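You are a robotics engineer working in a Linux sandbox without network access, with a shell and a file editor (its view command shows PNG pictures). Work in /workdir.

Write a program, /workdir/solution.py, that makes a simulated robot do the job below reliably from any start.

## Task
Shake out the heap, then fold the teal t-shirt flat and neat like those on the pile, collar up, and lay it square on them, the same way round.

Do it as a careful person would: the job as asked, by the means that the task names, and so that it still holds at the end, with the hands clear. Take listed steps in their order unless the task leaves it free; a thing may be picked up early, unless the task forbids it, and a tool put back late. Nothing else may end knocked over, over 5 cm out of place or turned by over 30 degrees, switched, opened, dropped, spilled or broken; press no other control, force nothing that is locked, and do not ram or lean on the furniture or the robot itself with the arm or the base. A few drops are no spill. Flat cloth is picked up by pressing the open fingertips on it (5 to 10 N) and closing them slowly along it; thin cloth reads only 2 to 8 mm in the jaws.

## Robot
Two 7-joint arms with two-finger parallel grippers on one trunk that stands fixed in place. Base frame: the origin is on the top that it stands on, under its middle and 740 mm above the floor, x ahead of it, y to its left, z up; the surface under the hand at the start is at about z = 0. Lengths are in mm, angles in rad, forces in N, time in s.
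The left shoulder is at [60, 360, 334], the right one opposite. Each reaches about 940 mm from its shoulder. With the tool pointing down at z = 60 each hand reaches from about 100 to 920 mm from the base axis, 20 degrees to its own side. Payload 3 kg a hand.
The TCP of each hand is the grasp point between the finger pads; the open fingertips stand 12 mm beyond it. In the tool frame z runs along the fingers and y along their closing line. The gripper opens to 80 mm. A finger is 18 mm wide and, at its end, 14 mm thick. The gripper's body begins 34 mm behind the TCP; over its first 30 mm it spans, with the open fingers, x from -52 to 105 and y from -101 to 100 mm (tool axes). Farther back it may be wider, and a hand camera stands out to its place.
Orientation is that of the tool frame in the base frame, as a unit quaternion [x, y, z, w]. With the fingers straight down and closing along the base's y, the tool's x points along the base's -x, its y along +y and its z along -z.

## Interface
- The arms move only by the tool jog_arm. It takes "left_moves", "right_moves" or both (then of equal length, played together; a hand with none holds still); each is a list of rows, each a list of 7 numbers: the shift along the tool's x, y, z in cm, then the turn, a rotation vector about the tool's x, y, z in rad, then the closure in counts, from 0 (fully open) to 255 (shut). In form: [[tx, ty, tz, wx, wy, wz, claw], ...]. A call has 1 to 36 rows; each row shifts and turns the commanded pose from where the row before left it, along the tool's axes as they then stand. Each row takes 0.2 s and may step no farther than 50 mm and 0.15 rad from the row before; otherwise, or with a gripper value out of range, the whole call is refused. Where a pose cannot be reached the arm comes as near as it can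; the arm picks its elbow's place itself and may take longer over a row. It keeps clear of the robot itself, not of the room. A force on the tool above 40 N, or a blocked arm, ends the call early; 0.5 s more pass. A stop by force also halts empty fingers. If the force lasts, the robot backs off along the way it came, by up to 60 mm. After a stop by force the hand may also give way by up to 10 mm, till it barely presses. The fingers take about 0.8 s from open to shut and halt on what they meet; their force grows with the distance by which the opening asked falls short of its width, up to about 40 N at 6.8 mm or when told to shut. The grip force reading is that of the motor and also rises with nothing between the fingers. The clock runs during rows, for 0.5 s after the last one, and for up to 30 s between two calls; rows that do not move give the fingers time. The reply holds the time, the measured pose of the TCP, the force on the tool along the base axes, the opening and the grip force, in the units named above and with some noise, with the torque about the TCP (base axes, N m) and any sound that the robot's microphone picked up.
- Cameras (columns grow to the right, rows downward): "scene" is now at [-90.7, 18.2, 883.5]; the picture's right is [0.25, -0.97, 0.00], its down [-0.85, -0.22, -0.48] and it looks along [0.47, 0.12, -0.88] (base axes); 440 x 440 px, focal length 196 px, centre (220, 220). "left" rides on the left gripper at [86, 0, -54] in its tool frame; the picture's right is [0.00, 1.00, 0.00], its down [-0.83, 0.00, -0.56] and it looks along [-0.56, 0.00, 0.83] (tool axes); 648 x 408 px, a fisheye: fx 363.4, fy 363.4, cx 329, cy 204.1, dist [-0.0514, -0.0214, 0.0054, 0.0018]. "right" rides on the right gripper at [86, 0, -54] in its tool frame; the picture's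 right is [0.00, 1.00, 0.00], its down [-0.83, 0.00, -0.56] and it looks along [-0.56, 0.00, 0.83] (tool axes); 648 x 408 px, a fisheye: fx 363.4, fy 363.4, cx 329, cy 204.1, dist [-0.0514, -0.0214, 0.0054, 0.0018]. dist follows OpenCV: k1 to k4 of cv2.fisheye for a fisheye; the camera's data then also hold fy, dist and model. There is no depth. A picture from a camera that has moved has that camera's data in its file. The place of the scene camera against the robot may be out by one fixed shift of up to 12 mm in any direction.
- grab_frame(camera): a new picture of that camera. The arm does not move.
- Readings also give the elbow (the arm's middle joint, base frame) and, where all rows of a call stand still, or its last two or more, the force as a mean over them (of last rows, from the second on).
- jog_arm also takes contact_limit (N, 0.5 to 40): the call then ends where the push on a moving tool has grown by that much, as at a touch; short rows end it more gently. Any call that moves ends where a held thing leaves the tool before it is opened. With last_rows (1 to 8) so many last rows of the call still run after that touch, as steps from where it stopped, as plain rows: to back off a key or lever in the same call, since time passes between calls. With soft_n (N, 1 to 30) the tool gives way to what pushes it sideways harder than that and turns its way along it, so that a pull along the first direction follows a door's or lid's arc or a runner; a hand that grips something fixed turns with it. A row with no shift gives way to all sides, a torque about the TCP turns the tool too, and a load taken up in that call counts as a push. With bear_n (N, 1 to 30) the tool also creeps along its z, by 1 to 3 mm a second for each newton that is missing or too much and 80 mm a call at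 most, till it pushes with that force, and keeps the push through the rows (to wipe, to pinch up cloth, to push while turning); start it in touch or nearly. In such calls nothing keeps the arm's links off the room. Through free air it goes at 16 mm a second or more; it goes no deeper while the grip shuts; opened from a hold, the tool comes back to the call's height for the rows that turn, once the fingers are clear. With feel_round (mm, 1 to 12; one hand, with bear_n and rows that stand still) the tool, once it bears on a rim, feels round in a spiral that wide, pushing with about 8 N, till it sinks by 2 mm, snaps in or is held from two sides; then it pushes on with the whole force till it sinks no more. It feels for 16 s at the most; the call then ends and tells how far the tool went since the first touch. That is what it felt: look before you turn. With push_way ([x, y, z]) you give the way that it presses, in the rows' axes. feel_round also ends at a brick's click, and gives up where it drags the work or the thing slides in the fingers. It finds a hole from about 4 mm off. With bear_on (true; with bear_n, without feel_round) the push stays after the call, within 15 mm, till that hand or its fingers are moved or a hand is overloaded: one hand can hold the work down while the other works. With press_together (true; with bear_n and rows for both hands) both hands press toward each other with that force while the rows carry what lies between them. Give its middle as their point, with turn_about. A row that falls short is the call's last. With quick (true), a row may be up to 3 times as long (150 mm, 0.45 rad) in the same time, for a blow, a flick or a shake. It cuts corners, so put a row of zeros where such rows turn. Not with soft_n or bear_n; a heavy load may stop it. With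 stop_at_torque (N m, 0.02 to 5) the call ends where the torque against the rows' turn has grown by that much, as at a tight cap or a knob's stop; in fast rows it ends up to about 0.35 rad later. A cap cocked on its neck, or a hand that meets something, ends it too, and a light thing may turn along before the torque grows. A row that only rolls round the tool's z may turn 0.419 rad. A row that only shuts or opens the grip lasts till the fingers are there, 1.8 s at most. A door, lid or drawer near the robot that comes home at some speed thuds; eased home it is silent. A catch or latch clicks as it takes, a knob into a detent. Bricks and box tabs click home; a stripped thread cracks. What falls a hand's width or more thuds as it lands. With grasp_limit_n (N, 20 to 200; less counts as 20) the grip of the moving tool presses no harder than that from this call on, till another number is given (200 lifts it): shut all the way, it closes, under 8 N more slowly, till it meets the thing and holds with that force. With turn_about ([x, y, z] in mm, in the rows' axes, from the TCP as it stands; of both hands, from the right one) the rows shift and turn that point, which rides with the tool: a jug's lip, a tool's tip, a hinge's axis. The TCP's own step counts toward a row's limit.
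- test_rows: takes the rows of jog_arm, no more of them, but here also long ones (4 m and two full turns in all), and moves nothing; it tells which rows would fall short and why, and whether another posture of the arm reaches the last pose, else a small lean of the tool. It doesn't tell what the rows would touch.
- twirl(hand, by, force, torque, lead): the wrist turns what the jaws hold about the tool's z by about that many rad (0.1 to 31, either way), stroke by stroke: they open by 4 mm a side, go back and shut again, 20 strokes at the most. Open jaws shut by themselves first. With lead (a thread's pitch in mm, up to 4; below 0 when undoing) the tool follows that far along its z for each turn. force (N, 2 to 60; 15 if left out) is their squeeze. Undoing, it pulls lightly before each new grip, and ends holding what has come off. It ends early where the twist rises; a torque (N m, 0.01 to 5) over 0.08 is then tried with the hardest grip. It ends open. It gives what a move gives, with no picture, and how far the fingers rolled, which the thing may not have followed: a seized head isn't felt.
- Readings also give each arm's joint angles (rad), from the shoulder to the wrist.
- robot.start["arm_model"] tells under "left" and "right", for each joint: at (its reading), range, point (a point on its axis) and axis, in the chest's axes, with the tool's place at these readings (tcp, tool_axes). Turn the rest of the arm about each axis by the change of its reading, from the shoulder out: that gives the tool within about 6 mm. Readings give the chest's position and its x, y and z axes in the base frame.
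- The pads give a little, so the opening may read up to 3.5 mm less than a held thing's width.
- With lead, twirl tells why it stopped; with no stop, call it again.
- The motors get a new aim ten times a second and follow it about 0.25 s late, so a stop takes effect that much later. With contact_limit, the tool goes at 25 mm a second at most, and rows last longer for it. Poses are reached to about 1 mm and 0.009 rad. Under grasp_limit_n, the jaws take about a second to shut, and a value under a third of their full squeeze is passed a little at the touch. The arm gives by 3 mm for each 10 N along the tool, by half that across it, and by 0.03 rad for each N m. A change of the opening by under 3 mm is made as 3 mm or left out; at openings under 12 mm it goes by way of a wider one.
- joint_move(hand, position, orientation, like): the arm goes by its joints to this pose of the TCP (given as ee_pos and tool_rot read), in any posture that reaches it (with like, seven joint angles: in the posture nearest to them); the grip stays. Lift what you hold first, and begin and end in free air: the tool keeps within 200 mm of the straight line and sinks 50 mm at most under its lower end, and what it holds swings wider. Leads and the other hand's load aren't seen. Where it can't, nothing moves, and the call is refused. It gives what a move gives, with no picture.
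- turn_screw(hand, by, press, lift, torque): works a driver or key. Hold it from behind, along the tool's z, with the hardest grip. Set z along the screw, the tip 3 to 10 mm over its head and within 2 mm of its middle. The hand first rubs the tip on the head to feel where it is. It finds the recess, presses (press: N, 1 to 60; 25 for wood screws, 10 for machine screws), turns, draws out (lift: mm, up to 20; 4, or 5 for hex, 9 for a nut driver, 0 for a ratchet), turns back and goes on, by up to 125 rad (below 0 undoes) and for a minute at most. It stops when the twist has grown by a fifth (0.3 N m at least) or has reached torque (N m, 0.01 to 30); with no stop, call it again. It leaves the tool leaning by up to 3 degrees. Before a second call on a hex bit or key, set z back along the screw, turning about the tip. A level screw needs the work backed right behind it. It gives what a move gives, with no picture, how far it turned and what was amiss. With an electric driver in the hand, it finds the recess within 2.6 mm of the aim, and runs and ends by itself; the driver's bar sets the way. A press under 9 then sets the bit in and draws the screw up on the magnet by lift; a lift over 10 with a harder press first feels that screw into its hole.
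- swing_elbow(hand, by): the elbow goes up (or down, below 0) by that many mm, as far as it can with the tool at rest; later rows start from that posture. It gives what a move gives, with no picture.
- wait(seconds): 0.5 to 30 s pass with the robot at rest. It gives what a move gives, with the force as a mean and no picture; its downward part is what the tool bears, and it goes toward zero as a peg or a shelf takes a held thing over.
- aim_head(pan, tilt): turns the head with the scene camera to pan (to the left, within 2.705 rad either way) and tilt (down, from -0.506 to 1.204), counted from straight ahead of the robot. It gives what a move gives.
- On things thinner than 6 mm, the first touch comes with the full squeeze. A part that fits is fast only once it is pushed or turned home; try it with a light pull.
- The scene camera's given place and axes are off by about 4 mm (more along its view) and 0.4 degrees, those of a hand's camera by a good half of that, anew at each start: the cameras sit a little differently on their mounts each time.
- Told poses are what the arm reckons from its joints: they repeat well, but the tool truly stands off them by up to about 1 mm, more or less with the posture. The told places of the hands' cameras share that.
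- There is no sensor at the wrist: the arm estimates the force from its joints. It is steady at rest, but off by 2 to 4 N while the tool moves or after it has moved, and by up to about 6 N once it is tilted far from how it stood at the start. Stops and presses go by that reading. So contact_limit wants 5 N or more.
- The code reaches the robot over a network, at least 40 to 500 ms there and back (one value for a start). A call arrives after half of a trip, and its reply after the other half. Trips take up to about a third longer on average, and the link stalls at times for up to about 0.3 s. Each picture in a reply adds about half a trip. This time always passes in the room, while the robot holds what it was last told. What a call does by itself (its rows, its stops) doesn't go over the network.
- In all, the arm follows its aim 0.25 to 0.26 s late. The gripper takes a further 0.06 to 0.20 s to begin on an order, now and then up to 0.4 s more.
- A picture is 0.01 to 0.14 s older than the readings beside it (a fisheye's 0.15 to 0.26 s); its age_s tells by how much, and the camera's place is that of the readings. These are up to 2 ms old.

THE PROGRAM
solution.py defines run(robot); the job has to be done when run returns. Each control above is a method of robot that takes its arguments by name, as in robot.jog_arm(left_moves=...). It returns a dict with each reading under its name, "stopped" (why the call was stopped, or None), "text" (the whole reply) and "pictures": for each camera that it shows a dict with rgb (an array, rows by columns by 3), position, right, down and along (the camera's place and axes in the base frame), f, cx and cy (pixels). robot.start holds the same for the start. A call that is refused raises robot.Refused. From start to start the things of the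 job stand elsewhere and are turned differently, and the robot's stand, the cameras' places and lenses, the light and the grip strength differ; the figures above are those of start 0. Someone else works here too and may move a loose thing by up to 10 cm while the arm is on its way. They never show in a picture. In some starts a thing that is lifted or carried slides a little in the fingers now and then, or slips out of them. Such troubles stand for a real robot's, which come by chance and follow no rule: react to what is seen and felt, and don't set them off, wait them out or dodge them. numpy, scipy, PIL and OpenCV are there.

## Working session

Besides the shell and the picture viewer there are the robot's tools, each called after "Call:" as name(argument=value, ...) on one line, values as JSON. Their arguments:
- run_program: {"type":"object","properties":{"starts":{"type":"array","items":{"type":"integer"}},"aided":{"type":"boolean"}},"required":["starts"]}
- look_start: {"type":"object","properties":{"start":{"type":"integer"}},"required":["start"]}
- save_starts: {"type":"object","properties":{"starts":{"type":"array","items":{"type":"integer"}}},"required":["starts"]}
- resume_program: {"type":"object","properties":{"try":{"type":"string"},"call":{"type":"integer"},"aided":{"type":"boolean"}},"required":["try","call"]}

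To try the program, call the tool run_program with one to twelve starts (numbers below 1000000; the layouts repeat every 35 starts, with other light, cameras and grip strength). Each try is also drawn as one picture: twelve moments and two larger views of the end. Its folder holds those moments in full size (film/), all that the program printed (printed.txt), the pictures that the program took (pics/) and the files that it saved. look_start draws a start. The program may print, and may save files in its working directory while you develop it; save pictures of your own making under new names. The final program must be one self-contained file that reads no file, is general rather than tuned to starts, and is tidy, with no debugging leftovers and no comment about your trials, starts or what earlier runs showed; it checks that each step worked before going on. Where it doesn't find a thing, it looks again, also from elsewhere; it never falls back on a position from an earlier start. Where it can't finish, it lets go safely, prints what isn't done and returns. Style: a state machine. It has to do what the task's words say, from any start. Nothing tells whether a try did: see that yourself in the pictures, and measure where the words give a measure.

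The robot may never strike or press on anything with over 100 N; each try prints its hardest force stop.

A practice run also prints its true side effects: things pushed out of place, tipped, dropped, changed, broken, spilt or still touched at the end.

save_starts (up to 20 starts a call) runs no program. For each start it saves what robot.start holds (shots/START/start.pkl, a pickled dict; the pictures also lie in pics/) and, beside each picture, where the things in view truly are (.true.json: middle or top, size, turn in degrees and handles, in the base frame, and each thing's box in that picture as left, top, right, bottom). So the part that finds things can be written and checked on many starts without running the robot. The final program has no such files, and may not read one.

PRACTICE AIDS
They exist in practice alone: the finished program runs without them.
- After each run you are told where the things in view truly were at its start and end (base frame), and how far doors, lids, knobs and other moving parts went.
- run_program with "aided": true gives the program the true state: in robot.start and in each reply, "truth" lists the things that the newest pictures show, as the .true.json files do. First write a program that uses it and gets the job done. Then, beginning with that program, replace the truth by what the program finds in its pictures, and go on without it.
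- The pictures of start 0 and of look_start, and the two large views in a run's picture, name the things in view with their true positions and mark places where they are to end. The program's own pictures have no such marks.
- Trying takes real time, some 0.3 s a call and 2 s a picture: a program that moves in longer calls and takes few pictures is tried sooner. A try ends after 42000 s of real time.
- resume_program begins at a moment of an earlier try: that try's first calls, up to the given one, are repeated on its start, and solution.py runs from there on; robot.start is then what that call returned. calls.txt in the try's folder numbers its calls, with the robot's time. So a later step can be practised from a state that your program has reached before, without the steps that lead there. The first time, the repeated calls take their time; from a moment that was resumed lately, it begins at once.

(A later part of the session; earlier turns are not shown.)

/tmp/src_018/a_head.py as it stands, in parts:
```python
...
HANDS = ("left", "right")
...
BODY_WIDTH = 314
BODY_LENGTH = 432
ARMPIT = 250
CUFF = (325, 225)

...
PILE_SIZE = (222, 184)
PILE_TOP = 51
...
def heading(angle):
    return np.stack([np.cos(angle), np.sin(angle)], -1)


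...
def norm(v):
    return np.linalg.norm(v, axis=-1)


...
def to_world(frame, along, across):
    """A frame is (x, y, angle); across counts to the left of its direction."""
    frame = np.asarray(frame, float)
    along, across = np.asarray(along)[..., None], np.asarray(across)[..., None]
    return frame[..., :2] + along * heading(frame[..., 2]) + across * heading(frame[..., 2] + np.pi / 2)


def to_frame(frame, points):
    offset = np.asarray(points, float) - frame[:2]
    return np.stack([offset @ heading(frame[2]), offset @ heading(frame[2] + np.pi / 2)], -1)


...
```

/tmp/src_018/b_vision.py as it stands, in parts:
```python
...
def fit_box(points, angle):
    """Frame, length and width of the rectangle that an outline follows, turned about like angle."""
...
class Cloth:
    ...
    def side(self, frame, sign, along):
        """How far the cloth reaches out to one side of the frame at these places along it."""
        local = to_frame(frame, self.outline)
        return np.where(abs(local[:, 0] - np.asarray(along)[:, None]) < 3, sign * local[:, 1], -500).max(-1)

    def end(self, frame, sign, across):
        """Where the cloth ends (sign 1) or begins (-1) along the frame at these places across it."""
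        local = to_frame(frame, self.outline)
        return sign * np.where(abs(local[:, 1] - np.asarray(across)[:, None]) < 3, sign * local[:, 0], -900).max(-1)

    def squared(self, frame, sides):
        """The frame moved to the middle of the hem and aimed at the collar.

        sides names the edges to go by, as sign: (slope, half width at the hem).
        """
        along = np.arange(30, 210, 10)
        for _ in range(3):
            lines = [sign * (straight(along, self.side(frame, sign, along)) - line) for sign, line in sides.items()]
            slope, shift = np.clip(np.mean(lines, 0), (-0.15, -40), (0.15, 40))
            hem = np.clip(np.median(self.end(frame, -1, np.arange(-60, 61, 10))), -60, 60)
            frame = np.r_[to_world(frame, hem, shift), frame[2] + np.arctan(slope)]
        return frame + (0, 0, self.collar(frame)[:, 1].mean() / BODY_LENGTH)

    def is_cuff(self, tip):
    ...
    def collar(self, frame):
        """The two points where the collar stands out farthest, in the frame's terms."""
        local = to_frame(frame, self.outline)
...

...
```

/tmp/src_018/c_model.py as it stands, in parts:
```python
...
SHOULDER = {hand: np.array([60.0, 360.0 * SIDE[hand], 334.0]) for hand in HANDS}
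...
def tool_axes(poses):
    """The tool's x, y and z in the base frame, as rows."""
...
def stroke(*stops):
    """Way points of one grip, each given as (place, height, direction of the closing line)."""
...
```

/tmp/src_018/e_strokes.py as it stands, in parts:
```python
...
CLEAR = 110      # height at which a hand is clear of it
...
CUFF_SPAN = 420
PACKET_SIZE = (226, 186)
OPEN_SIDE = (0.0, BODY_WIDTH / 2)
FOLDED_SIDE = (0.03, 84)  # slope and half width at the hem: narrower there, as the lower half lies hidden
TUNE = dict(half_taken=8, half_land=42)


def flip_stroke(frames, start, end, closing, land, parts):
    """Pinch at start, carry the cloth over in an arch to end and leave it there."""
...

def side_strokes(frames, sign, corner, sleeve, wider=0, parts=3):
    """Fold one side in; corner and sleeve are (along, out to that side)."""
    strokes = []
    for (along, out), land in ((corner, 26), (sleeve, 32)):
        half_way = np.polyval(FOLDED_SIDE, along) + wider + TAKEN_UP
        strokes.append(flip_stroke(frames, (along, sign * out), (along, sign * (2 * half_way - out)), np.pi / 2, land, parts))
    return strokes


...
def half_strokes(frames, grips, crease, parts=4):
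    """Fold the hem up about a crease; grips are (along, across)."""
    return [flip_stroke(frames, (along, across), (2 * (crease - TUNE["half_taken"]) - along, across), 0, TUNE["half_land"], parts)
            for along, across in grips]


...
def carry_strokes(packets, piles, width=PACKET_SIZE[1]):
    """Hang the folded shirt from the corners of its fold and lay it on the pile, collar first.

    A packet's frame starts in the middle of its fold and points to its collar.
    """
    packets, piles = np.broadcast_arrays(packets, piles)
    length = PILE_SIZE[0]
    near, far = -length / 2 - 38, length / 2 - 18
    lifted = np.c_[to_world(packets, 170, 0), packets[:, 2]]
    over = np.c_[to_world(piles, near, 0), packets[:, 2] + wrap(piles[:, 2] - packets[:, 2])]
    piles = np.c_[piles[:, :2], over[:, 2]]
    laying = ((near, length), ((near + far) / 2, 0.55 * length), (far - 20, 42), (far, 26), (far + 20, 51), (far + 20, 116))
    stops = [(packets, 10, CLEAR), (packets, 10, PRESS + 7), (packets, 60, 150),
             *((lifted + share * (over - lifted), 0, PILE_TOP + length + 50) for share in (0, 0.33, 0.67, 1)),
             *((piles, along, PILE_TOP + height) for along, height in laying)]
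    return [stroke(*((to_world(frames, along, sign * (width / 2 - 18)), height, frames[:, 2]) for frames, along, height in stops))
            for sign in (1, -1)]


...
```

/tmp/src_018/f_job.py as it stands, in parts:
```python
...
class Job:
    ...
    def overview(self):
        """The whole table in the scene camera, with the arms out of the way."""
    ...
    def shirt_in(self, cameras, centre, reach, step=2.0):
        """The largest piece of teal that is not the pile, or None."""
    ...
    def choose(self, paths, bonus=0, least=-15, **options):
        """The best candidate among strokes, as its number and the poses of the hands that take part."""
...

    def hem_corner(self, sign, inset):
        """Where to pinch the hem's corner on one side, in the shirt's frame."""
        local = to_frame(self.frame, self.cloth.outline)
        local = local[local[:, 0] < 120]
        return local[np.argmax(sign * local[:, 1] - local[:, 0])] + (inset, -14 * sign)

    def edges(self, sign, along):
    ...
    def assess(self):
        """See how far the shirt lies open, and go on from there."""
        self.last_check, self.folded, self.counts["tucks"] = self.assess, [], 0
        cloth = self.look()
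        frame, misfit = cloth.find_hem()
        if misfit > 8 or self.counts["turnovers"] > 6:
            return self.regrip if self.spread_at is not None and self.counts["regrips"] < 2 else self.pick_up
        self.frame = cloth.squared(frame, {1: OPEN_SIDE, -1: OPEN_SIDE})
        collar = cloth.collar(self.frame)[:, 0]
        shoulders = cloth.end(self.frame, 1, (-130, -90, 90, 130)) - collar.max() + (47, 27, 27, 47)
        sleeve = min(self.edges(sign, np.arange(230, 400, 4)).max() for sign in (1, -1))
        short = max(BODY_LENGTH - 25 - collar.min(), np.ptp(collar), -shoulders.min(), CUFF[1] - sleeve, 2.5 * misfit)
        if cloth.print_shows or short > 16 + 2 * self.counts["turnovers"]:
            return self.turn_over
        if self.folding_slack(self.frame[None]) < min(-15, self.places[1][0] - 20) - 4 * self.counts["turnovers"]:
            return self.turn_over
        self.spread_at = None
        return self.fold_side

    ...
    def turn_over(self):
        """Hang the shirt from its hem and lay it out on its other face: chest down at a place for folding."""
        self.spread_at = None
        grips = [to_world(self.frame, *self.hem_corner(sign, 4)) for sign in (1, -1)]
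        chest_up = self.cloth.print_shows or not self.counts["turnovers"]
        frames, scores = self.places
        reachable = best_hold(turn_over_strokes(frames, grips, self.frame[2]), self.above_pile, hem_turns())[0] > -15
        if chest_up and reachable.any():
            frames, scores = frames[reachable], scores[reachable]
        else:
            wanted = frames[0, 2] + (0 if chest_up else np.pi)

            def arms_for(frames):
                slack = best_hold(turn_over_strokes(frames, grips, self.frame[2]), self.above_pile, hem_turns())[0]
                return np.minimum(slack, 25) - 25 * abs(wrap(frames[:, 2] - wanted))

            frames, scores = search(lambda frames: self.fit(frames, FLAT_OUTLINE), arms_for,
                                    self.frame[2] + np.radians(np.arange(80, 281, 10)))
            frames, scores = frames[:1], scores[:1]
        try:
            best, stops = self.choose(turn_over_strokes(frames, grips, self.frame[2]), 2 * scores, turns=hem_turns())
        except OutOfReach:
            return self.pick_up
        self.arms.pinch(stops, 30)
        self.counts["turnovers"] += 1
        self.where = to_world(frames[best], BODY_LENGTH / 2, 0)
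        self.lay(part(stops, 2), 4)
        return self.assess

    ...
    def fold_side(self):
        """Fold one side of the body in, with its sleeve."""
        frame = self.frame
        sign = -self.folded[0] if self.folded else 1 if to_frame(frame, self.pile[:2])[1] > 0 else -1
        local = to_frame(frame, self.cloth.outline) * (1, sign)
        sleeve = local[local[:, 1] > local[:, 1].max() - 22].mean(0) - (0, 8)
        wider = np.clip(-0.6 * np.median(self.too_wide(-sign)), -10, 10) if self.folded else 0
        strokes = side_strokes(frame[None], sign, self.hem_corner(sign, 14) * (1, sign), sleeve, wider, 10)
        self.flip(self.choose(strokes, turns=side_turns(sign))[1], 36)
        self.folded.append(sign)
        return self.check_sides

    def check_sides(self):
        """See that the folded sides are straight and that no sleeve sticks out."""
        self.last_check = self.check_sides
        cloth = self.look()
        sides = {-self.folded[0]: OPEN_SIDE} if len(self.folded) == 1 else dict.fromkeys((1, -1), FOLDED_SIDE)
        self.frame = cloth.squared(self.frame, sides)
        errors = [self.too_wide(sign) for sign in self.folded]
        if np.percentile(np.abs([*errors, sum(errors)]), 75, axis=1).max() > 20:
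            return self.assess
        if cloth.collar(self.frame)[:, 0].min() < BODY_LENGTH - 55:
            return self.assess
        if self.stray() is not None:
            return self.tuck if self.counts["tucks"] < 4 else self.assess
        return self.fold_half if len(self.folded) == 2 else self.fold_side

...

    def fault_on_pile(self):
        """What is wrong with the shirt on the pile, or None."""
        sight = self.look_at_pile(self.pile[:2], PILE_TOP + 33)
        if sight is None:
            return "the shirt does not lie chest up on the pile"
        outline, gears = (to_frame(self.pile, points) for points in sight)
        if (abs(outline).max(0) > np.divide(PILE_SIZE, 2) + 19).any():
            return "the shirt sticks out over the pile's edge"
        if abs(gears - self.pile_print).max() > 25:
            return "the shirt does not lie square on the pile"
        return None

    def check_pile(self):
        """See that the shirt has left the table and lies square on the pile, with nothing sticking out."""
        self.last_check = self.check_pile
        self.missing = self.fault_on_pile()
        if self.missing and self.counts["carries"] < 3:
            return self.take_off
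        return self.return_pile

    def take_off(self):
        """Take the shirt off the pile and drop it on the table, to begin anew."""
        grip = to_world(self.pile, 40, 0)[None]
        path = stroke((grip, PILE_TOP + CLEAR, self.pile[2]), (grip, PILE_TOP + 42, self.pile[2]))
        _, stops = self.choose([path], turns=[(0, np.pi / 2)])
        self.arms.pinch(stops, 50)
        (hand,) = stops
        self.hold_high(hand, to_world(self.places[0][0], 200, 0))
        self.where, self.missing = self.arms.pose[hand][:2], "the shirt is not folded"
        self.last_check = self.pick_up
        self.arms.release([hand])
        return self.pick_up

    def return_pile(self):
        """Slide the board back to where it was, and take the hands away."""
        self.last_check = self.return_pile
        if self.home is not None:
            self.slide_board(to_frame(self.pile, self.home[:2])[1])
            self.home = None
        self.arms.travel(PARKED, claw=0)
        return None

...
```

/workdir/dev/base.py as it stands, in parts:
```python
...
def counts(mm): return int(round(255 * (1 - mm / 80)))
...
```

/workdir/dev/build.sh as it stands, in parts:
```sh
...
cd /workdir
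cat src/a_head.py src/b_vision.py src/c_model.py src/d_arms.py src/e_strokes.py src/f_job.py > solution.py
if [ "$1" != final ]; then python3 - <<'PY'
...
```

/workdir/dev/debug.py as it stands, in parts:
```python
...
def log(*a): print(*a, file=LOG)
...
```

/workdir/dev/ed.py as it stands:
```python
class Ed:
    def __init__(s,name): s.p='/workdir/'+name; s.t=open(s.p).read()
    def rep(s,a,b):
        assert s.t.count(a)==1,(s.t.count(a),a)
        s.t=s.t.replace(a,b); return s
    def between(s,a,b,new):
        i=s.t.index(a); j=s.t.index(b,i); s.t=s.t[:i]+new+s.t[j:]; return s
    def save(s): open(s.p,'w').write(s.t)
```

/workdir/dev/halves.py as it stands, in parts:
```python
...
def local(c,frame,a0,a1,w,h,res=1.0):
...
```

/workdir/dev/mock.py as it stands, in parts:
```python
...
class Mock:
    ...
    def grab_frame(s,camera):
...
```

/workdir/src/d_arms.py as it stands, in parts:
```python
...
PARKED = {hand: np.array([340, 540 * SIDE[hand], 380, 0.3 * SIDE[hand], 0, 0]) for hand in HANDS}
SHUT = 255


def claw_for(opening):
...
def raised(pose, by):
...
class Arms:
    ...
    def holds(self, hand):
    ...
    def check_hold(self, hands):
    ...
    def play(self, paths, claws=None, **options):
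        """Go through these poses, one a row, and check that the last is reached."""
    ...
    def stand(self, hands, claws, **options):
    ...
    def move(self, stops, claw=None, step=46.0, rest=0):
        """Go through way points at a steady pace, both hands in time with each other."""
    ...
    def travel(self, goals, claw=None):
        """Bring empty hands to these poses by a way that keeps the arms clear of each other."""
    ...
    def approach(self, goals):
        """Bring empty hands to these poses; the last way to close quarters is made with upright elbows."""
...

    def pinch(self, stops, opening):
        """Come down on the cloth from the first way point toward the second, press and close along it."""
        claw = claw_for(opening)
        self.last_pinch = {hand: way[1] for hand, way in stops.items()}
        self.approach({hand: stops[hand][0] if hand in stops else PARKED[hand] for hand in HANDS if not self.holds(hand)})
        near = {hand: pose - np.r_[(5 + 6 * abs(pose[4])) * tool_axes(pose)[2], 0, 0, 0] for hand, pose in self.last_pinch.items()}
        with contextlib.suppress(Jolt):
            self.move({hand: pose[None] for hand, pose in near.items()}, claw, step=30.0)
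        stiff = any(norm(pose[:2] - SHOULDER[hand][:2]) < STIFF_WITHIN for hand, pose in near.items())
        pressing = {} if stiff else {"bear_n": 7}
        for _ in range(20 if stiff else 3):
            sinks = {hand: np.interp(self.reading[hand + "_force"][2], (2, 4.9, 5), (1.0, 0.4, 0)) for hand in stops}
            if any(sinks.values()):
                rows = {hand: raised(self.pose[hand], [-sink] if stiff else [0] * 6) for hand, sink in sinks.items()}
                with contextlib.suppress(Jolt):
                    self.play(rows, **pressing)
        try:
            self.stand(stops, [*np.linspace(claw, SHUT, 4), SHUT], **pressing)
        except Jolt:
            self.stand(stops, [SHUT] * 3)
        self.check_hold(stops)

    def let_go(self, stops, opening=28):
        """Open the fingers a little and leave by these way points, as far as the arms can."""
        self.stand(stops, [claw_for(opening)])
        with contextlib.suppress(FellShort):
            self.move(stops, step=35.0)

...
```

```bash
cd /workdir && python3 - <<'EOF'
import sys; sys.path.insert(0,'dev')
from ed import Ed
e=Ed('src/d_arms.py')
e.between('''    def pinch(self''','''    def let_go(''','''    def push_of(self, hand):
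        return self.reading[hand + "_force"][2]

    def bear_down(self, hands):
        for _ in range(3):
            with contextlib.suppress(Jolt):
                self.play({hand: np.tile(self.pose[hand], (6, 1)) for hand in hands}, bear_n=7)
            if min(map(self.push_of, hands)) > 4.5:
                break

    def edge_down(self, hands):
        """Press by small steps: near its shoulder an arm is so stiff that bearing down overshoots."""
        for _ in range(20):
            steps = {hand: 1.0 if self.push_of(hand) < 2 else 0.4 for hand in hands if self.push_of(hand) < 5}
            if steps:
                self.play({hand: raised(self.pose[hand], [-step]) for hand, step in steps.items()})

    def pinch(self, stops, opening):
        """Come down on the cloth from the first way point toward the second, press and close along it."""
        claw = claw_for(opening)
        self.last_pinch = {hand: way[1] for hand, way in stops.items()}
        self.approach({hand: stops[hand][0] if hand in stops else PARKED[hand] for hand in HANDS if not self.holds(hand)})
        near = {hand: pose - np.r_[(5 + 6 * abs(pose[4])) * tool_axes(pose)[2], 0, 0, 0] for hand, pose in self.last_pinch.items()}
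        with contextlib.suppress(Jolt):
            self.move({hand: pose[None] for hand, pose in near.items()}, claw, step=30.0)
        stiff = any(norm(pose[:2] - SHOULDER[hand][:2]) < STIFF_WITHIN for hand, pose in near.items())
        (self.edge_down if stiff else self.bear_down)(stops)
        try:
            self.stand(stops, [*np.linspace(claw, SHUT, 4), SHUT], **({} if stiff else {"bear_n": 7}))
        except Jolt:
            self.stand(stops, [SHUT] * 3)
        self.check_hold(stops)

''')
e.rep('''SHUT = 255
''','''SHUT = 255
STIFF_WITHIN = 355
''')
e.save()

e=Ed('src/b_vision.py')
e.rep('''        return frame + (0, 0, self.collar(frame)[:, 1].mean() / BODY_LENGTH)
''','''        collar = self.collar(frame)
        whole = (abs(collar[0] - collar[1] - (0, COLLAR_WIDTH)) < 9).all()
        return frame + (0, 0, whole * collar[:, 1].mean() / BODY_LENGTH)
''')
e.save()
e=Ed('src/a_head.py')
e.rep('''ARMPIT = 250
''','''COLLAR_WIDTH = 94
ARMPIT = 250
''').save()

e=Ed('src/e_strokes.py')
e.rep('PACKET_SIZE = (226, 186)','PACKET_SIZE = (228, 180)')
e.rep('FOLDED_SIDE = (0.03, 84)','FOLDED_SIDE = (0.015, 83)')
e.rep('TUNE = dict(half_taken=8, half_land=42)\n','')
e.rep('''    return [flip_stroke(frames, (along, across), (2 * (crease - TUNE["half_taken"]) - along, across), 0, TUNE["half_land"], parts)
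            for along, across in grips]''','''    return [flip_stroke(frames, (along, across), (2 * (crease - 8) - along, 1.06 * across), 0, 42, parts) for along, across in grips]''')
e.rep('near, far = -length / 2 - 38,','near, far = -length / 2 - 48,')
e.save()

e=Ed('src/f_job.py')
e.between('''        collar = cloth.collar(self.frame)[:, 0]
''','''        if cloth.print_shows or short''','''        collar = cloth.collar(self.frame)[:, 0].max()
        shoulders = cloth.end(self.frame, 1, (-130, -90, 90, 130)) - collar + (47, 27, 27, 47)
        sleeve = min(self.edges(sign, np.arange(230, 400, 4)).max() for sign in (1, -1))
        short = max(BODY_LENGTH - 10 - collar, -shoulders.min(), 200 - sleeve, 2.5 * misfit)
''')
e.rep('''        sleeve = local[local[:, 1] > local[:, 1].max() - 22].mean(0) - (0, 8)
''','''        sleeve = local[local[:, 1] > local[:, 1].max() - 22].mean(0) - (0, 8)
        if local[:, 1].max() < 207:  # the sleeve is doubled up, so it is taken together with the body's edge
            sleeve = CUFF[0], BODY_WIDTH / 2 + 3
        corner = 16, np.median(self.edges(sign, (40, 50, 60))) - 13
''')
e.rep("self.hem_corner(sign, 14) * (1, sign), sleeve","corner, sleeve")
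e.rep("self.hem_corner(sign, 4)","self.hem_corner(sign)")
e.rep("def hem_corner(self, sign, inset):","def hem_corner(self, sign):")
e.rep("+ (inset, -14 * sign)","+ (4, -14 * sign)")
e.rep("if cloth.collar(self.frame)[:, 0].min() < BODY_LENGTH - 55:","if cloth.collar(self.frame)[:, 0].max() < BODY_LENGTH - 45:")
e.between('''    def fault_on_pile(self):''','''    def return_pile(self):''','''    def fault_on_pile(self):
        """What is wrong with the shirt on the pile, or None."""
        self.where = self.pile[:2]
        sight = self.look_at_pile(self.where, PILE_TOP + 33)
        if sight is None:
            return "the shirt does not lie chest up on the pile"
        self.where = sight[0].mean(0)
        outline, gears = (to_frame(self.pile, points) for points in sight)
        if (abs(outline).max(0) > np.divide(PILE_SIZE, 2) + 17).any():
            return "the shirt sticks out over the pile's edge"
        if abs(gears - self.pile_print).max() > 22:
            return "the shirt does not lie square on the pile"
        return None

    def check_pile(self):
        """See that the shirt has left the table and lies square on the pile, with nothing sticking out."""
        self.last_check = self.check_pile
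        astray = self.shirt_in(self.overview(), (400, 0), 800, 5.0)
        if astray is not None and astray.area > 12000:
            self.where, self.missing = astray.middle, "the shirt is not folded"
            return self.pick_up
        self.missing = self.fault_on_pile()
        if self.missing and self.counts["carries"] < 3:
            return self.take_off
        return self.return_pile

    def take_off(self):
        """Take the shirt off the pile by its collar, to begin anew."""
        grip = (self.where - 70 * heading(self.pile[2]))[None]
        path = stroke((grip, PILE_TOP + CLEAR, self.pile[2]), (grip, PILE_TOP + 36, self.pile[2]))
        self.arms.pinch(self.choose([path], turns=[(0, np.pi / 2)])[1], 40)
        self.tip_way, self.missing = self.pile[2] + np.pi, "the shirt is not folded"
        return self.shake

''')
e.save()
EOF
cat > dev/exp.py <<'EOF'
_look = Job.look
def look(s, *a, **k):
    c = _look(s, *a, **k)
    if s.folded and s.last_check == s.check_sides:
        f = c.squared(s.frame, {g: OPEN_SIDE for g in (1, -1) if g not in s.folded} or {1: FOLDED_SIDE, -1: FOLDED_SIDE})
        log("   sides", s.folded, [c.side(f, g, (30, 120, 210, 300, 370)).round().astype(int).tolist() for g in (1, -1)], "collar", c.collar(f).round().astype(int).tolist())
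    if s.last_check == s.check_packet: log("   packet", np.round(fit_box(c.outline, s.frame[2])[1:]))
    return c
Job.look = look
_lap = Job.look_at_pile
def look_at_pile(s, near, top):
    r = _lap(s, near, top)
    if r and top > PILE_TOP:
        o, g = (to_frame(s.pile, p) for p in r); log("   onpile", o.min(0).round(), o.max(0).round(), "print", (g - s.pile_print).round())
        with contextlib.suppress(Trouble):
            pose = np.r_[to_world(s.pile, 0, -230), 120, s.pile[2] + np.pi / 2, -0.45, 0]
            s.arms.travel({"right": raised(pose, 150), "left": PARKED["left"]}, claw=0); s.arms.move({"right": [pose]})
            from PIL import Image
            Image.fromarray(np.asarray(s.robot.r.grab_frame(camera="right")["pictures"]["right"]["rgb"], np.uint8)).save("side_%d.png" % s.counts["carries"]); s.robot.n += 1; log("   %d grab_frame {'camera': 'right'} side" % s.robot.n)
            s.arms.move({"right": [raised(pose, 150)]})
    return r
Job.look_at_pile = look_at_pile
def stop(job, state, history): return job.arms.reading["time"] > 520 and state.__name__ in ("pick_up", "turn_over", "regrip", "take_off") or job.counts["troubles"] > 5
EOF
dev/build.sh; cat dev/mock.py | head -90
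```

```text
"""Kinematic stand-in with synthetic pictures, to catch program errors before a real try."""
import sys, os, pickle, json, runpy, inspect, numpy as np, cv2
sys.path.insert(0,'/workdir/dev')
from kin import *
import geo
SG={'left':1,'right':1}
class Refused(Exception): pass
def W(F,pts):
    pts=np.array(pts,float); c,s=np.cos(F[2]),np.sin(F[2]); return F[:2]+pts@np.array([[c,s],[-s,c]])
def sym(h): return list(h)+[(a,-b) for a,b in h[::-1]]
HALF=[(0,156),(250,156),(250,195),(325,225),(385,150),(412,70),(432,50),(418,0)]
FOLDED=[(0,84),(405,96),(412,70),(432,50),(418,0)]
class Mock:
    Refused=Refused
    def __init__(s,i):
        s.start=pickle.load(open(f'/workdir/shots/{i}/start.pkl','rb'))
        T=json.load(open(f'/workdir/shots/{i}/pics/000_scene.true.json'))['things']
        P=[t for t in T if t['name'].startswith('folded')]
        s.pile=np.array([*P[0]['centre'][:2],np.radians(P[0]['yaw']-90)]) if P else np.array([312,175,0.0])
        import glob,view
        ov=[f for r in sorted(glob.glob(f'/workdir/runs/*_start{i}'))[::-1] for f in view.pics(r,'scene')[1:2] if abs(view.load(f)['right'][0])<0.02]
        if ov: s.start['pictures']['scene']=view.load(ov[0])
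        s.bg=geo.top(s.start['pictures']['scene'],-300,1100,-900,900,res=2)
        f=s.bg.astype(float); m=cv2.dilate(((f[...,1]-f[...,0])>0.12*(f[...,1]+f[...,0])).astype(np.uint8),np.ones((15,15),np.uint8))
        c=T[0]['centre']; q=s.px(np.array(c[:2])); wood=np.median(s.bg[q[1]+70:q[1]+90,q[0]-20:q[0]+20].reshape(-1,3),0)
        k=np.zeros_like(m); cv2.circle(k,tuple(map(int,q)),95,1,-1); s.bg[(m>0)&(k>0)]=wood
        cv2.fillPoly(s.bg,[s.px(W(s.pile,sym([(-160,150),(165,150)])))],tuple(map(int,wood)))
        tip=np.array(T[0]['own_corners'][2][:2]); F=np.r_[c[:2],np.arctan2(*(tip-c[:2])[::-1])]
        s.shirt=W(F,[(130,0),(70,70),(0,85),(-100,40),(-90,-50),(0,-85),(70,-60)])
        s.p={h:np.array(s.start[h+'_ee_pos']) for h in ('left','right')}
        s.r={h:Rot.from_quat(s.start[h+'_tool_rot']) for h in s.p}
        s.q={h:np.array(s.start[h+'_joint angles']) for h in s.p}
        s.w={h:80. for h in s.p}; s.t=0; s.sides=[]; s.onpile=False
    def px(s,p): return np.stack([(900-p[...,1])/2,(1100-p[...,0])/2],-1).round().astype(np.int32)
    def reply(s):
        d=dict(s.start); d['time']=round(s.t,1); d['pictures']={}
        for h in s.p:
            d[h+'_ee_pos']=s.p[h].round(1).tolist(); d[h+'_tool_rot']=s.r[h].as_quat().tolist(); d[h+'_width']=round(s.w[h]); d[h+'_joint angles']=s.q[h].tolist(); d[h+'_force']=[0,0,7]
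        return d
    def jog_arm(s,left_moves=None,right_moves=None,quick=False,**kw):
        if left_moves and right_moves: assert len(left_moves)==len(right_moves)
        for h,m in (('left',left_moves),('right',right_moves)):
            if not m: continue
            assert 1<=len(m)<=36; n=len(m); json.dumps(m); bad=0
            for row in m:
                k=3 if quick else 1
                assert np.linalg.norm(row[:3])<=5*k+1e-6 and np.linalg.norm(row[3:6])<=0.15*k+1e-6 and 0<=row[6]<=255,row
                s.p[h]=s.p[h]+s.r[h].apply(np.array(row[:3])*10); s.r[h]=s.r[h]*Rot.from_rotvec(row[3:6]); s.w[h]=max(3.,80*(1-row[6]/255))
                s.q[h],e,a=ik(h,s.p[h],s.r[h],s.q[h],it=12)
                if e>8 or a>0.05: bad=(s.p[h].round(),round(e),round(a,2),s.q[h].round(2))
            if bad: print('!!! SHORT',h,bad)
        for fr in inspect.stack():
            L=fr.frame.f_locals; fn=fr.function
            if fn=='shake' and 'frames' in L: s.shirt=W(L['frames'][0],[(55,0),(110,60),(300,70),(400,10),(300,-60),(110,-70)])
            if fn=='spread' and 'frames' in L: s.shirt=W(L['frames'][0],sym([(0,156),(250,156),(260,215),(330,230),(345,50)]))
            if fn=='turn_over' and 'best' in L: s.F=L['frames'][L['best']]; s.shirt=W(s.F,sym(HALF)); s.sides=[]
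            if fn=='fold_side' and 'sign' in L and kw.get('bear_n') and L['sign'] not in s.sides:
                s.sides.append(L['sign']); a,b=(FOLDED if k in s.sides else HALF for k in (1,-1)); s.shirt=W(s.F,list(a)+[(x,-y) for x,y in b[::-1]])
            if fn=='fold_half' and kw.get('bear_n'): s.shirt=W(s.F,sym([(206,90)]+FOLDED[1:]))
            if fn=='slide_board' and 'poses' in L and np.linalg.norm(s.p[L['hand']]-L['poses'][3][:3])<3: s.pile[:2]=W(s.pile,[(0,L['distance'])])[0]
            if fn=='carry' and kw.get('bear_n'): s.shirt=None
        s.t+=0.2*n+0.8
        return s.reply()
    def grab_frame(s,camera):
        s.t+=0.3
        c=dict(s.start['pictures'][camera])
        if camera!='scene':
            R=s.r[camera]; c.update(position=s.p[camera]+R.apply([86,0,-54]),right=R.apply([0,1,0]),down=R.apply([-.83,0,-.558]),along=R.apply([-.558,0,.83]))
        im=s.bg.copy(); eye=np.array(c['position']); up=lambda p,z: eye[:2]+(p-eye[:2])*eye[2]/(eye[2]-z)
        if s.shirt is not None: cv2.fillPoly(im,[s.px(up(s.shirt,5))],(45,115,120))
        z=40 if s.shirt is not None else 62
        cv2.fillPoly(im,[s.px(up(W(s.pile,sym([(-111,45),(-92,91),(108,91)])),z))],(45,115,120))
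        cv2.circle(im,tuple(map(int,s.px(up(W(s.pile,[(50,-12)])[0],z+11)))),20,(220,160,50),-1)
        H,Wd=c['rgb'].shape[:2]; u,v=np.meshgrid((np.arange(Wd)-c['cx'])/c['f'],(np.arange(H)-c['cy'])/c.get('fy',c['f']))
        if camera!='scene':
            td=np.hypot(u,v)+1e-9; t=td.copy(); k=c['dist']
            for _ in range(8): t=td/(1+k[0]*t**2+k[1]*t**4+k[2]*t**6+k[3]*t**8)
            u,v=u/td*np.tan(t),v/td*np.tan(t)
        d=u[...,None]*np.array(c['right'])+v[...,None]*np.array(c['down'])+np.array(c['along'])
        P=eye+d*(eye[2]/np.maximum(-d[...,2:],1e-3))
        c['rgb']=cv2.remap(im,((900-P[...,1])/2).astype(np.float32),((1100-P[...,0])/2).astype(np.float32),cv2.INTER_LINEAR)
        return dict(stopped=None,pictures={camera:c})
    def aim_head(s,pan,tilt): s.t+=1; return s.reply()
    def joint_move(s,hand,position,orientation,like):
        s.p[hand]=np.array(position); s.r[hand]=Rot.from_quat(orientation); s.q[hand]=ik(hand,s.p[hand],s.r[hand],np.array(like)*SG[hand])[0]; s.t+=3; return s.reply()
    def swing_elbow(s,hand,by): return s.reply()
    def wait(s,seconds): s.t+=seconds; return s.reply()
if __name__=='__main__':
    for i in sys.argv[1:]:
        os.makedirs(f'/tmp/mock{i}',exist_ok=True); os.chdir(f'/tmp/mock{i}'); os.environ['START']=i; print(i,end=': ')
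```

```bash
cd /workdir && python3 - <<'EOF'
import sys; sys.path.insert(0,'dev')
from ed import Ed
e=Ed('dev/mock.py')
e.t=e.t.replace("kw.get('bear_n')","pinching").replace("        for fr in inspect.stack():","        pinching=any(m and m[-1][6]==255 and m[0][6]<255 for m in (left_moves,right_moves))\n        for fr in inspect.stack():")
e.save()
EOF
(timeout 280 python3 dev/mock.py 0 30 2>&1 | tail -6) & (timeout 280 python3 dev/mock.py 21 4 2>&1 | tail -6); wait
```

```text
0: pick_up spread turn_over fold_side fold_side fold_half bring_pile carry return_pile
30: pick_up spread turn_over fold_side fold_side fold_half bring_pile carry return_pile
21: pick_up make_room spread turn_over fold_side fold_side fold_half bring_pile carry return_pile
4: pick_up spread turn_over fold_side fold_side fold_half carry return_pile
```

Call:
run_program(starts=[2,6,8,11,13,20,22,24,27,28,30,21], aided=true)

```text
start 2: the program ran to its end; ended at 538 s after 232 calls; force stops 3, the hardest at 48 N; side effects: shirt board was pushed out of place; picture: runs/019_start2/film.png
truly, at the start (base frame, mm): teal t-shirt middle [322.0, 14.0, 32.0], its own corners (two of the hem, then the upper outer ends) [[370.0, -50.0, 1.0], [323.0, 6.0, 1.0], [377.0, 110.0, 1.0], [289.0, -75.0, 1.0]], the middle of its top edge [294.0, 96.0, 5.0], 21% lying open; folded teal t-shirt middle [542.0, 146.0, 40.0], turned 33.0 degrees; folded teal t-shirt middle [537.0, 154.0, 19.0], turned 30.0 degrees; shirt board middle [542.0, 138.0, 5.0], turned 32.0 degrees
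truly, at the end (base frame, mm): teal t-shirt middle [337.0, -9.0, 4.0], its own corners (two of the hem, then the upper outer ends) [[359.0, 264.0, 4.0], [598.0, 61.0, 18.0], [373.0, -214.0, 19.0], [143.0, 22.0, 1.0]], the middle of its top edge [212.0, -161.0, 2.0], 93% lying open
pick_up make_room spread turn_over fold_side fold_side !stopped in row 1 (left hand): the force  fold_side !stopped in row 1 (right hand): the force fold_side !stopped in row 1 (right hand): the force pick_up spread regrip spread turn_over turn_over turn_over !the right hand has no cloth

start 6: the program ran to its end; ended at 459 s after 198 calls; force stops 0; side effects: none; picture: runs/019_start6/film.png
truly, at the start (base frame, mm): teal t-shirt middle [415.0, -51.0, 32.0], its own corners (two of the hem, then the upper outer ends) [[491.0, -29.0, 1.0], [422.0, -53.0, 1.0], [345.0, 35.0, 1.0], [485.0, -114.0, 1.0]], the middle of its top edge [328.0, -47.0, 5.0], 21% lying open; folded teal t-shirt middle [432.0, 235.0, 40.0], turned 81.0 degrees; folded teal t-shirt middle [422.0, 239.0, 19.0], turned 79.0 degrees; shirt board middle [438.0, 230.0, 5.0], turned 80.0 degrees
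truly, at the end (base frame, mm): teal t-shirt middle [470.0, 236.0, 66.0], its own corners (two of the hem, then the upper outer ends) [[386.0, 210.0, 59.0], [383.0, 290.0, 59.0], [443.0, 242.0, 73.0], [430.0, 256.0, 64.0]], the middle of its top edge [359.0, 249.0, 52.0], 27% lying open
pick_up make_room spread !stopped in row 17 (right hand): the held spread regrip spread turn_over fold_side fold_side fold_half bring_pile carry return_pile

start 8: the program ran to its end; ended at 386 s after 170 calls; force stops 1, the hardest at 48 N; side effects: none; picture: runs/019_start8/film.png
truly, at the start (base frame, mm): teal t-shirt middle [350.0, 92.0, 32.0], its own corners (two of the hem, then the upper outer ends) [[429.0, 81.0, 1.0], [356.0, 88.0, 1.0], [321.0, 199.0, 1.0], [389.0, 6.0, 1.0]], the middle of its top edge [273.0, 131.0, 5.0], 20% lying open; folded teal t-shirt middle [384.0, 358.0, 40.0], turned 82.0 degrees; folded teal t-shirt middle [374.0, 362.0, 19.0], turned 79.0 degrees; shirt board middle [390.0, 353.0, 5.0], turned 81.0 degrees
truly, at the end (base frame, mm): teal t-shirt middle [411.0, 358.0, 64.0], its own corners (two of the hem, then the upper outer ends) [[316.0, 310.0, 70.0], [331.0, 404.0, 59.0], [365.0, 355.0, 62.0], [385.0, 389.0, 63.0]], the middle of its top edge [299.0, 372.0, 52.0], 27% lying open; folded teal t-shirt middle [388.0, 358.0, 40.0], turned 86.0 degrees; folded teal t-shirt middle [378.0, 359.0, 19.0], turned 83.0 degrees; shirt board middle [394.0, 352.0, 5.0], turned 85.0 degrees
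pick_up make_room spread turn_over fold_side fold_side fold_half bring_pile carry return_pile

start 11: the program ran to its end; ended at 291 s after 131 calls; force stops 1, the hardest at 40 N; side effects: none; picture: runs/019_start11/film.png
truly, at the start (base frame, mm): teal t-shirt middle [233.0, -135.0, 32.0], its own corners (two of the hem, then the upper outer ends) [[312.0, -142.0, 1.0], [239.0, -139.0, 1.0], [198.0, -30.0, 1.0], [276.0, -219.0, 1.0]], the middle of its top edge [153.0, -100.0, 5.0], 20% lying open
truly, at the end (base frame, mm): teal t-shirt middle [-150.0, -100.0, 11.0], its own corners (two of the hem, then the upper outer ends) [[-213.0, -225.0, 2.0], [84.0, -201.0, 6.0], [-261.0, -265.0, 1.0], [-248.0, 46.0, 23.0]], the middle of its top edge [-149.0, -109.0, 6.0], 43% lying open
pick_up spread !the arms cannot reach pick_up spread !the arms cannot reach pick_up spread !stopped in row 11 (left hand): the force pick_up !a hand fell short of its way pick_up !a hand fell short of its way pick_up !a hand fell short of its way

start 13: the program ran to its end; ended at 610 s after 285 calls; force stops 0; side effects: none; picture: runs/019_start13/film.png
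truly, at the start (base frame, mm): teal t-shirt middle [316.0, 87.0, 32.0], its own corners (two of the hem, then the upper outer ends) [[390.0, 59.0, 1.0], [320.0, 81.0, 1.0], [310.0, 197.0, 1.0], [335.0, -6.0, 1.0]], the middle of its top edge [248.0, 141.0, 5.0], 21% lying open; folded teal t-shirt middle [370.0, 406.0, 40.0], turned 94.0 degrees; folded teal t-shirt middle [358.0, 399.0, 19.0], turned 91.0 degrees; shirt board middle [377.0, 401.0, 5.0], turned 93.0 degrees
truly, at the end (base frame, mm): teal t-shirt middle [386.0, 412.0, 67.0], its own corners (two of the hem, then the upper outer ends) [[323.0, 359.0, 66.0], [295.0, 456.0, 52.0], [346.0, 390.0, 63.0], [388.0, 439.0, 67.0]], the middle of its top edge [270.0, 405.0, 52.0], 26% lying open; folded teal t-shirt middle [364.0, 404.0, 40.0], turned 97.0 degrees; folded teal t-shirt middle [352.0, 395.0, 19.0], turned 94.0 degrees; shirt board middle [371.0, 399.0, 5.0], turned 95.0 degrees
pick_up spread turn_over fold_side pick_up spread regrip spread turn_over fold_side fold_side fold_half bring_pile carry return_pile

start 20: the program ran to its end; ended at 526 s after 197 calls; force stops 0; side effects: none; picture: runs/019_start20/film.png
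truly, at the start (base frame, mm): teal t-shirt middle [499.0, -177.0, 32.0], its own corners (two of the hem, then the upper outer ends) [[571.0, -144.0, 1.0], [506.0, -178.0, 1.0], [417.0, -103.0, 1.0], [578.0, -229.0, 1.0]], the middle of its top edge [412.0, -186.0, 5.0], 21% lying open; folded teal t-shirt middle [545.0, 165.0, 40.0], turned 94.0 degrees; folded teal t-shirt middle [533.0, 158.0, 19.0], turned 91.0 degrees; shirt board middle [552.0, 160.0, 5.0], turned 93.0 degrees
truly, at the end (base frame, mm): teal t-shirt middle [429.0, -177.0, 10.0], its own corners (two of the hem, then the upper outer ends) [[631.0, -66.0, 4.0], [657.0, -231.0, 2.0], [334.0, -263.0, 1.0], [274.0, -85.0, 12.0]], the middle of its top edge [289.0, -236.0, 29.0], 71% lying open
pick_up spread turn_over fold_side fold_side fold_half carry take_off spread regrip turn_over turn_over turn_over turn_over

start 22: the program ran to its end; ended at 347 s after 152 calls; force stops 0; side effects: none; picture: runs/019_start22/film.png
truly, at the start (base frame, mm): teal t-shirt middle [379.0, 192.0, 32.0], its own corners (two of the hem, then the upper outer ends) [[458.0, 186.0, 1.0], [385.0, 188.0, 1.0], [344.0, 297.0, 1.0], [422.0, 108.0, 1.0]], the middle of its top edge [299.0, 226.0, 5.0], 21% lying open; folded teal t-shirt middle [415.0, 493.0, 40.0], turned 95.0 degrees; folded teal t-shirt middle [403.0, 485.0, 19.0], turned 93.0 degrees; shirt board middle [423.0, 488.0, 5.0], turned 94.0 degrees
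truly, at the end (base frame, mm): teal t-shirt middle [430.0, 493.0, 65.0], its own corners (two of the hem, then the upper outer ends) [[363.0, 448.0, 70.0], [322.0, 523.0, 54.0], [405.0, 470.0, 68.0], [396.0, 526.0, 67.0]], the middle of its top edge [322.0, 482.0, 52.0], 26% lying open; folded teal t-shirt middle [408.0, 490.0, 40.0], turned 99.0 degrees; folded teal t-shirt middle [396.0, 479.0, 19.0], turned 96.0 degrees; shirt board middle [415.0, 487.0, 5.0], turned 98.0 degrees
pick_up spread turn_over fold_side fold_side fold_half bring_pile carry return_pile

start 24: the program ran to its end; ended at 684 s after 303 calls; force stops 1, the hardest at 51 N; side effects: none; picture: runs/019_start24/film.png
truly, at the start (base frame, mm): teal t-shirt middle [335.0, 14.0, 32.0], its own corners (two of the hem, then the upper outer ends) [[406.0, 50.0, 1.0], [343.0, 14.0, 1.0], [250.0, 85.0, 1.0], [416.0, -34.0, 1.0]], the middle of its top edge [249.0, 1.0, 5.0], 20% lying open; folded teal t-shirt middle [398.0, 372.0, 40.0], turned 81.0 degrees; folded teal t-shirt middle [389.0, 375.0, 19.0], turned 78.0 degrees; shirt board middle [404.0, 366.0, 5.0], turned 79.0 degrees
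truly, at the end (base frame, mm): teal t-shirt middle [422.0, 367.0, 67.0], its own corners (two of the hem, then the upper outer ends) [[336.0, 362.0, 61.0], [344.0, 441.0, 54.0], [387.0, 366.0, 58.0], [400.0, 336.0, 74.0]], the middle of its top edge [309.0, 376.0, 52.0], 25% lying open; folded teal t-shirt middle [405.0, 370.0, 40.0], turned 84.0 degrees; folded teal t-shirt middle [395.0, 373.0, 19.0], turned 81.0 degrees; shirt board middle [411.0, 365.0, 5.0], turned 83.0 degrees
pick_up make_room spread turn_over fold_side pick_up spread regrip spread turn_over turn_over turn_over fold_side fold_side fold_half bring_pile carry return_pile

start 27: the program ran to its end; ended at 573 s after 233 calls; force stops 1, the hardest at 48 N; side effects: none; picture: runs/019_start27/film.png
truly, at the start (base frame, mm): teal t-shirt middle [276.0, 43.0, 32.0], its own corners (two of the hem, then the upper outer ends) [[340.0, -4.0, 1.0], [279.0, 36.0, 1.0], [301.0, 150.0, 1.0], [269.0, -51.0, 1.0]], the middle of its top edge [226.0, 114.0, 5.0], 20% lying open; folded teal t-shirt middle [539.0, 212.0, 40.0], turned 48.0 degrees; folded teal t-shirt middle [527.0, 216.0, 19.0], turned 46.0 degrees; shirt board middle [541.0, 204.0, 5.0], turned 47.0 degrees
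truly, at the end (base frame, mm): teal t-shirt middle [312.0, 41.0, 8.0], its own corners (two of the hem, then the upper outer ends) [[384.0, 68.0, 4.0], [377.0, 262.0, 15.0], [535.0, 11.0, 4.0], [97.0, -50.0, 18.0]], the middle of its top edge [321.0, -121.0, 2.0], 65% lying open
pick_up make_room spread !the arms cannot reach pick_up spread !a hand fell short of its way pick_up spread !a hand fell short of its way pick_up spread !the arms cannot reach pick_up spread regrip turn_over !stopped in row 1 (left hand): the force  pick_up spread !a hand fell short of its way

start 28: the program ran to its end; ended at 432 s after 156 calls; force stops 0; side effects: none; picture: runs/019_start28/film.png
truly, at the start (base frame, mm): teal t-shirt middle [442.0, 86.0, 32.0], its own corners (two of the hem, then the upper outer ends) [[521.0, 91.0, 1.0], [449.0, 82.0, 1.0], [392.0, 184.0, 1.0], [498.0, 9.0, 1.0]], the middle of its top edge [358.0, 107.0, 5.0], 20% lying open; folded teal t-shirt middle [502.0, 412.0, 40.0], turned 103.0 degrees; folded teal t-shirt middle [492.0, 400.0, 19.0], turned 101.0 degrees; shirt board middle [510.0, 409.0, 5.0], turned 102.0 degrees
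truly, at the end (base frame, mm): teal t-shirt middle [517.0, 413.0, 65.0], its own corners (two of the hem, then the upper outer ends) [[450.0, 358.0, 57.0], [419.0, 455.0, 53.0], [478.0, 401.0, 74.0], [506.0, 429.0, 63.0]], the middle of its top edge [413.0, 372.0, 52.0], 28% lying open; folded teal t-shirt middle [497.0, 407.0, 40.0], turned 107.0 degrees; folded teal t-shirt middle [488.0, 396.0, 19.0], turned 105.0 degrees; shirt board middle [505.0, 404.0, 5.0], turned 106.0 degrees
pick_up spread turn_over fold_side fold_side fold_half !a hand fell short of its way fold_half bring_pile bring_pile carry return_pile

start 30: the program ran to its end; ended at 529 s after 230 calls; force stops 0; side effects: shirt board was pushed out of place; picture: runs/019_start30/film.png
truly, at the start (base frame, mm): teal t-shirt middle [341.0, 103.0, 32.0], its own corners (two of the hem, then the upper outer ends) [[418.0, 124.0, 1.0], [348.0, 101.0, 1.0], [273.0, 190.0, 1.0], [410.0, 39.0, 1.0]], the middle of its top edge [254.0, 109.0, 5.0], 20% lying open; folded teal t-shirt middle [395.0, 525.0, 40.0], turned 71.0 degrees; folded teal t-shirt middle [385.0, 523.0, 19.0], turned 68.0 degrees; shirt board middle [400.0, 518.0, 5.0], turned 70.0 degrees
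truly, at the end (base frame, mm): teal t-shirt middle [393.0, -171.0, 22.0], its own corners (two of the hem, then the upper outer ends) [[419.0, -73.0, 2.0], [473.0, -185.0, 2.0], [368.0, -133.0, 20.0], [356.0, -105.0, 6.0]], the middle of its top edge [422.0, -66.0, 21.0], 24% lying open
pick_up spread regrip pick_up spread regrip pick_up spread regrip spread turn_over fold_side fold_side fold_half bring_pile carry !the arms cannot reach carry !the arms cannot reach carry !the arms cannot reach pick_up

start 21: the program ran to its end; ended at 442 s after 180 calls; force stops 1, the hardest at 47 N; side effects: none; picture: runs/019_start21/film.png
truly, at the start (base frame, mm): teal t-shirt middle [294.0, 10.0, 32.0], its own corners (two of the hem, then the upper outer ends) [[358.0, -37.0, 1.0], [297.0, 3.0, 1.0], [319.0, 118.0, 1.0], [288.0, -84.0, 1.0]], the middle of its top edge [244.0, 81.0, 5.0], 21% lying open; folded teal t-shirt middle [555.0, 192.0, 40.0], turned 53.0 degrees; folded teal t-shirt middle [539.0, 192.0, 19.0], turned 51.0 degrees; shirt board middle [557.0, 184.0, 5.0], turned 52.0 degrees
truly, at the end (base frame, mm): teal t-shirt middle [583.0, 172.0, 63.0], its own corners (two of the hem, then the upper outer ends) [[450.0, 144.0, 38.0], [526.0, 264.0, 54.0], [585.0, 217.0, 77.0], [572.0, 211.0, 65.0]], the middle of its top edge [484.0, 230.0, 52.0], 29% lying open
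pick_up make_room spread turn_over turn_over turn_over fold_side fold_side fold_half bring_pile carry return_pile
```

```bash
cd /workdir && cp -r src /tmp/src_019 && python3 dev/final.py 19; for s in 6 8 13 20 22 24 28 21 30; do echo == $s; grep -E "sides|packet \[|onpile" runs/019_start$s/log.txt | grep -v STATE | tail -5 | cut -c1-150; done; python3 dev/halves.py 19
```

```text
6 corners [[117, 85], [-89, 88], [-82, -90], [109, -81]] top 93.0 hem,cuffs [[-61, -28], [-67, 52], [-6, 6], [-19, 21]] truepile [457.0, 394.0] 85.0
8 corners [[113, 92], [-86, 99], [-73, -86], [110, -84]] top 85.0 hem,cuffs [[-68, -49], [-60, 45], [-22, -1], [-6, 34]] truepile [386.0, 335.0] 85.0
13 corners [[121, -70], [109, 82], [-94, 80], [-85, -68]] top 91.0 hem,cuffs [[-44, -39], [-61, 60], [-18, -11], [29, 33]] truepile [394.0, 108.0] 96.0
20 corners [[111, -84], [113, 81], [-69, 107], [-70, -109]] top 95.0 hem,cuffs [[-77, -65], [-78, 91], [-17, 97], [-23, 29]] truepile [545.0, 165.0] 94.0
21 corners [[111, -86], [108, 87], [-77, 94], [-74, -111]] top 86.0 hem,cuffs [[-83, -94], [-80, 48], [-6, 38], [-14, 27]] truepile [651.0, 316.0] 56.0
22 corners [[111, -80], [115, 84], [-88, 92], [-78, -89]] top 87.0 hem,cuffs [[-53, -33], [-82, 48], [-8, -18], [-9, 38]] truepile [449.0, 156.0] 97.0
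24 corners [[112, 82], [-87, 87], [-87, -80], [110, -77]] top 96.0 hem,cuffs [[-65, -14], [-66, 65], [-15, -4], [1, -32]] truepile [399.0, 322.0] 83.0
28 corners [[116, -85], [115, 85], [-78, 93], [-74, -96]] top 87.0 hem,cuffs [[-55, -32], [-57, 70], [-16, 1], [18, 19]] truepile [565.0, 184.0] 107.0
== 6
   sides [1] [[77, 78, 79, 79, 81], [160, 156, 161, 188, 184]] collar [[435, 46], [432, -46]]
   sides [1, -1] [[82, 83, 82, 81, 82], [85, 86, 91, 94, 99]] collar [[435, 46], [429, -46]]
   packet [212. 186.]
   packet [212. 187.]
   onpile [-101.  -94.] [123.  98.] print [5. 9.]
== 8
   sides [1] [[76, 80, 79, 78, 78], [159, 162, 167, 233, 193]] collar [[437, 46], [430, -47]]
   sides [1, -1] [[85, 88, 86, 82, 79], [90, 89, 93, 92, 96]] collar [[435, 47], [426, -47]]
   packet [214. 188.]
   packet [214. 188.]
   onpile [-100.  -93.] [120.  98.] print [3. 7.]
== 13
   sides [1] [[79, 74, 72, 73, 74], [157, 155, 157, 224, 182]] collar [[429, 48], [432, -48]]
   sides [1, -1] [[83, 80, 78, 77, 76], [82, 84, 86, 90, 88]] collar [[430, 48], [430, -48]]
   packet [212. 178.]
   packet [211. 179.]
   onpile [-102.  -93.] [125. 100.] print [ 0. 12.]
== 20
   sides [1] [[80, 80, 78, 75, 77], [159, 160, 165, 231, 206]] collar [[439, 45], [428, -45]]
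   sides [1, -1] [[84, 86, 84, 89, 97], [84, 86, 84, 83, 83]] collar [[436, 51], [426, -22]]
   packet [218. 185.]
   onpile [-103. -102.] [115. 115.] print [ 2. -2.]
== 22
   sides [1] [[77, 81, 83, 84, 87], [158, 157, 157, 217, 183]] collar [[427, 53], [429, -31]]
   sides [1, -1] [[78, 80, 78, 76, 75], [83, 88, 93, 97, 100]] collar [[433, 47], [425, -47]]
   packet [214. 178.]
   packet [215. 179.]
   onpile [-101.  -96.] [120.  95.] print [6. 4.]
== 24
   sides [1] [[89, 86, 84, 84, 85], [157, 157, 156, 185, 186]] collar [[431, 52], [421, -17]]
   sides [1, -1] [[82, 82, 82, 82, 82], [83, 82, 81, 77, 91]] collar [[434, 50], [424, -17]]
   packet [216. 176.]
   packet [216. 176.]
   onpile [-104.  -87.] [119.  97.] print [-4.  3.]
== 28
   sides [1, -1] [[83, 85, 86, 86, 83], [83, 84, 89, 90, 93]] collar [[431, 48], [433, -48]]
   packet [215. 184.]
   packet [215. 185.]
   packet [215. 186.]
   onpile [-104. -100.] [120. 102.] print [ 3. -7.]
== 21
   sides [1] [[84, 85, 84, 82, 84], [157, 157, 159, 222, 192]] collar [[436, 58], [412, -82]]
   sides [1, -1] [[85, 87, 86, 83, 82], [85, 86, 86, 85, 87]] collar [[436, 58], [414, -16]]
   packet [224. 183.]
   packet [223. 183.]
   onpile [-106.  -98.] [117.  92.] print [-0. -0.]
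== 30
   sides [1, -1] [[82, 83, 85, 82, 79], [81, 83, 84, 83, 82]] collar [[425, 20], [432, -41]]
   packet [215. 175.]
   packet [215. 176.]
   packet [214. 175.]
   packet [214. 176.]
```

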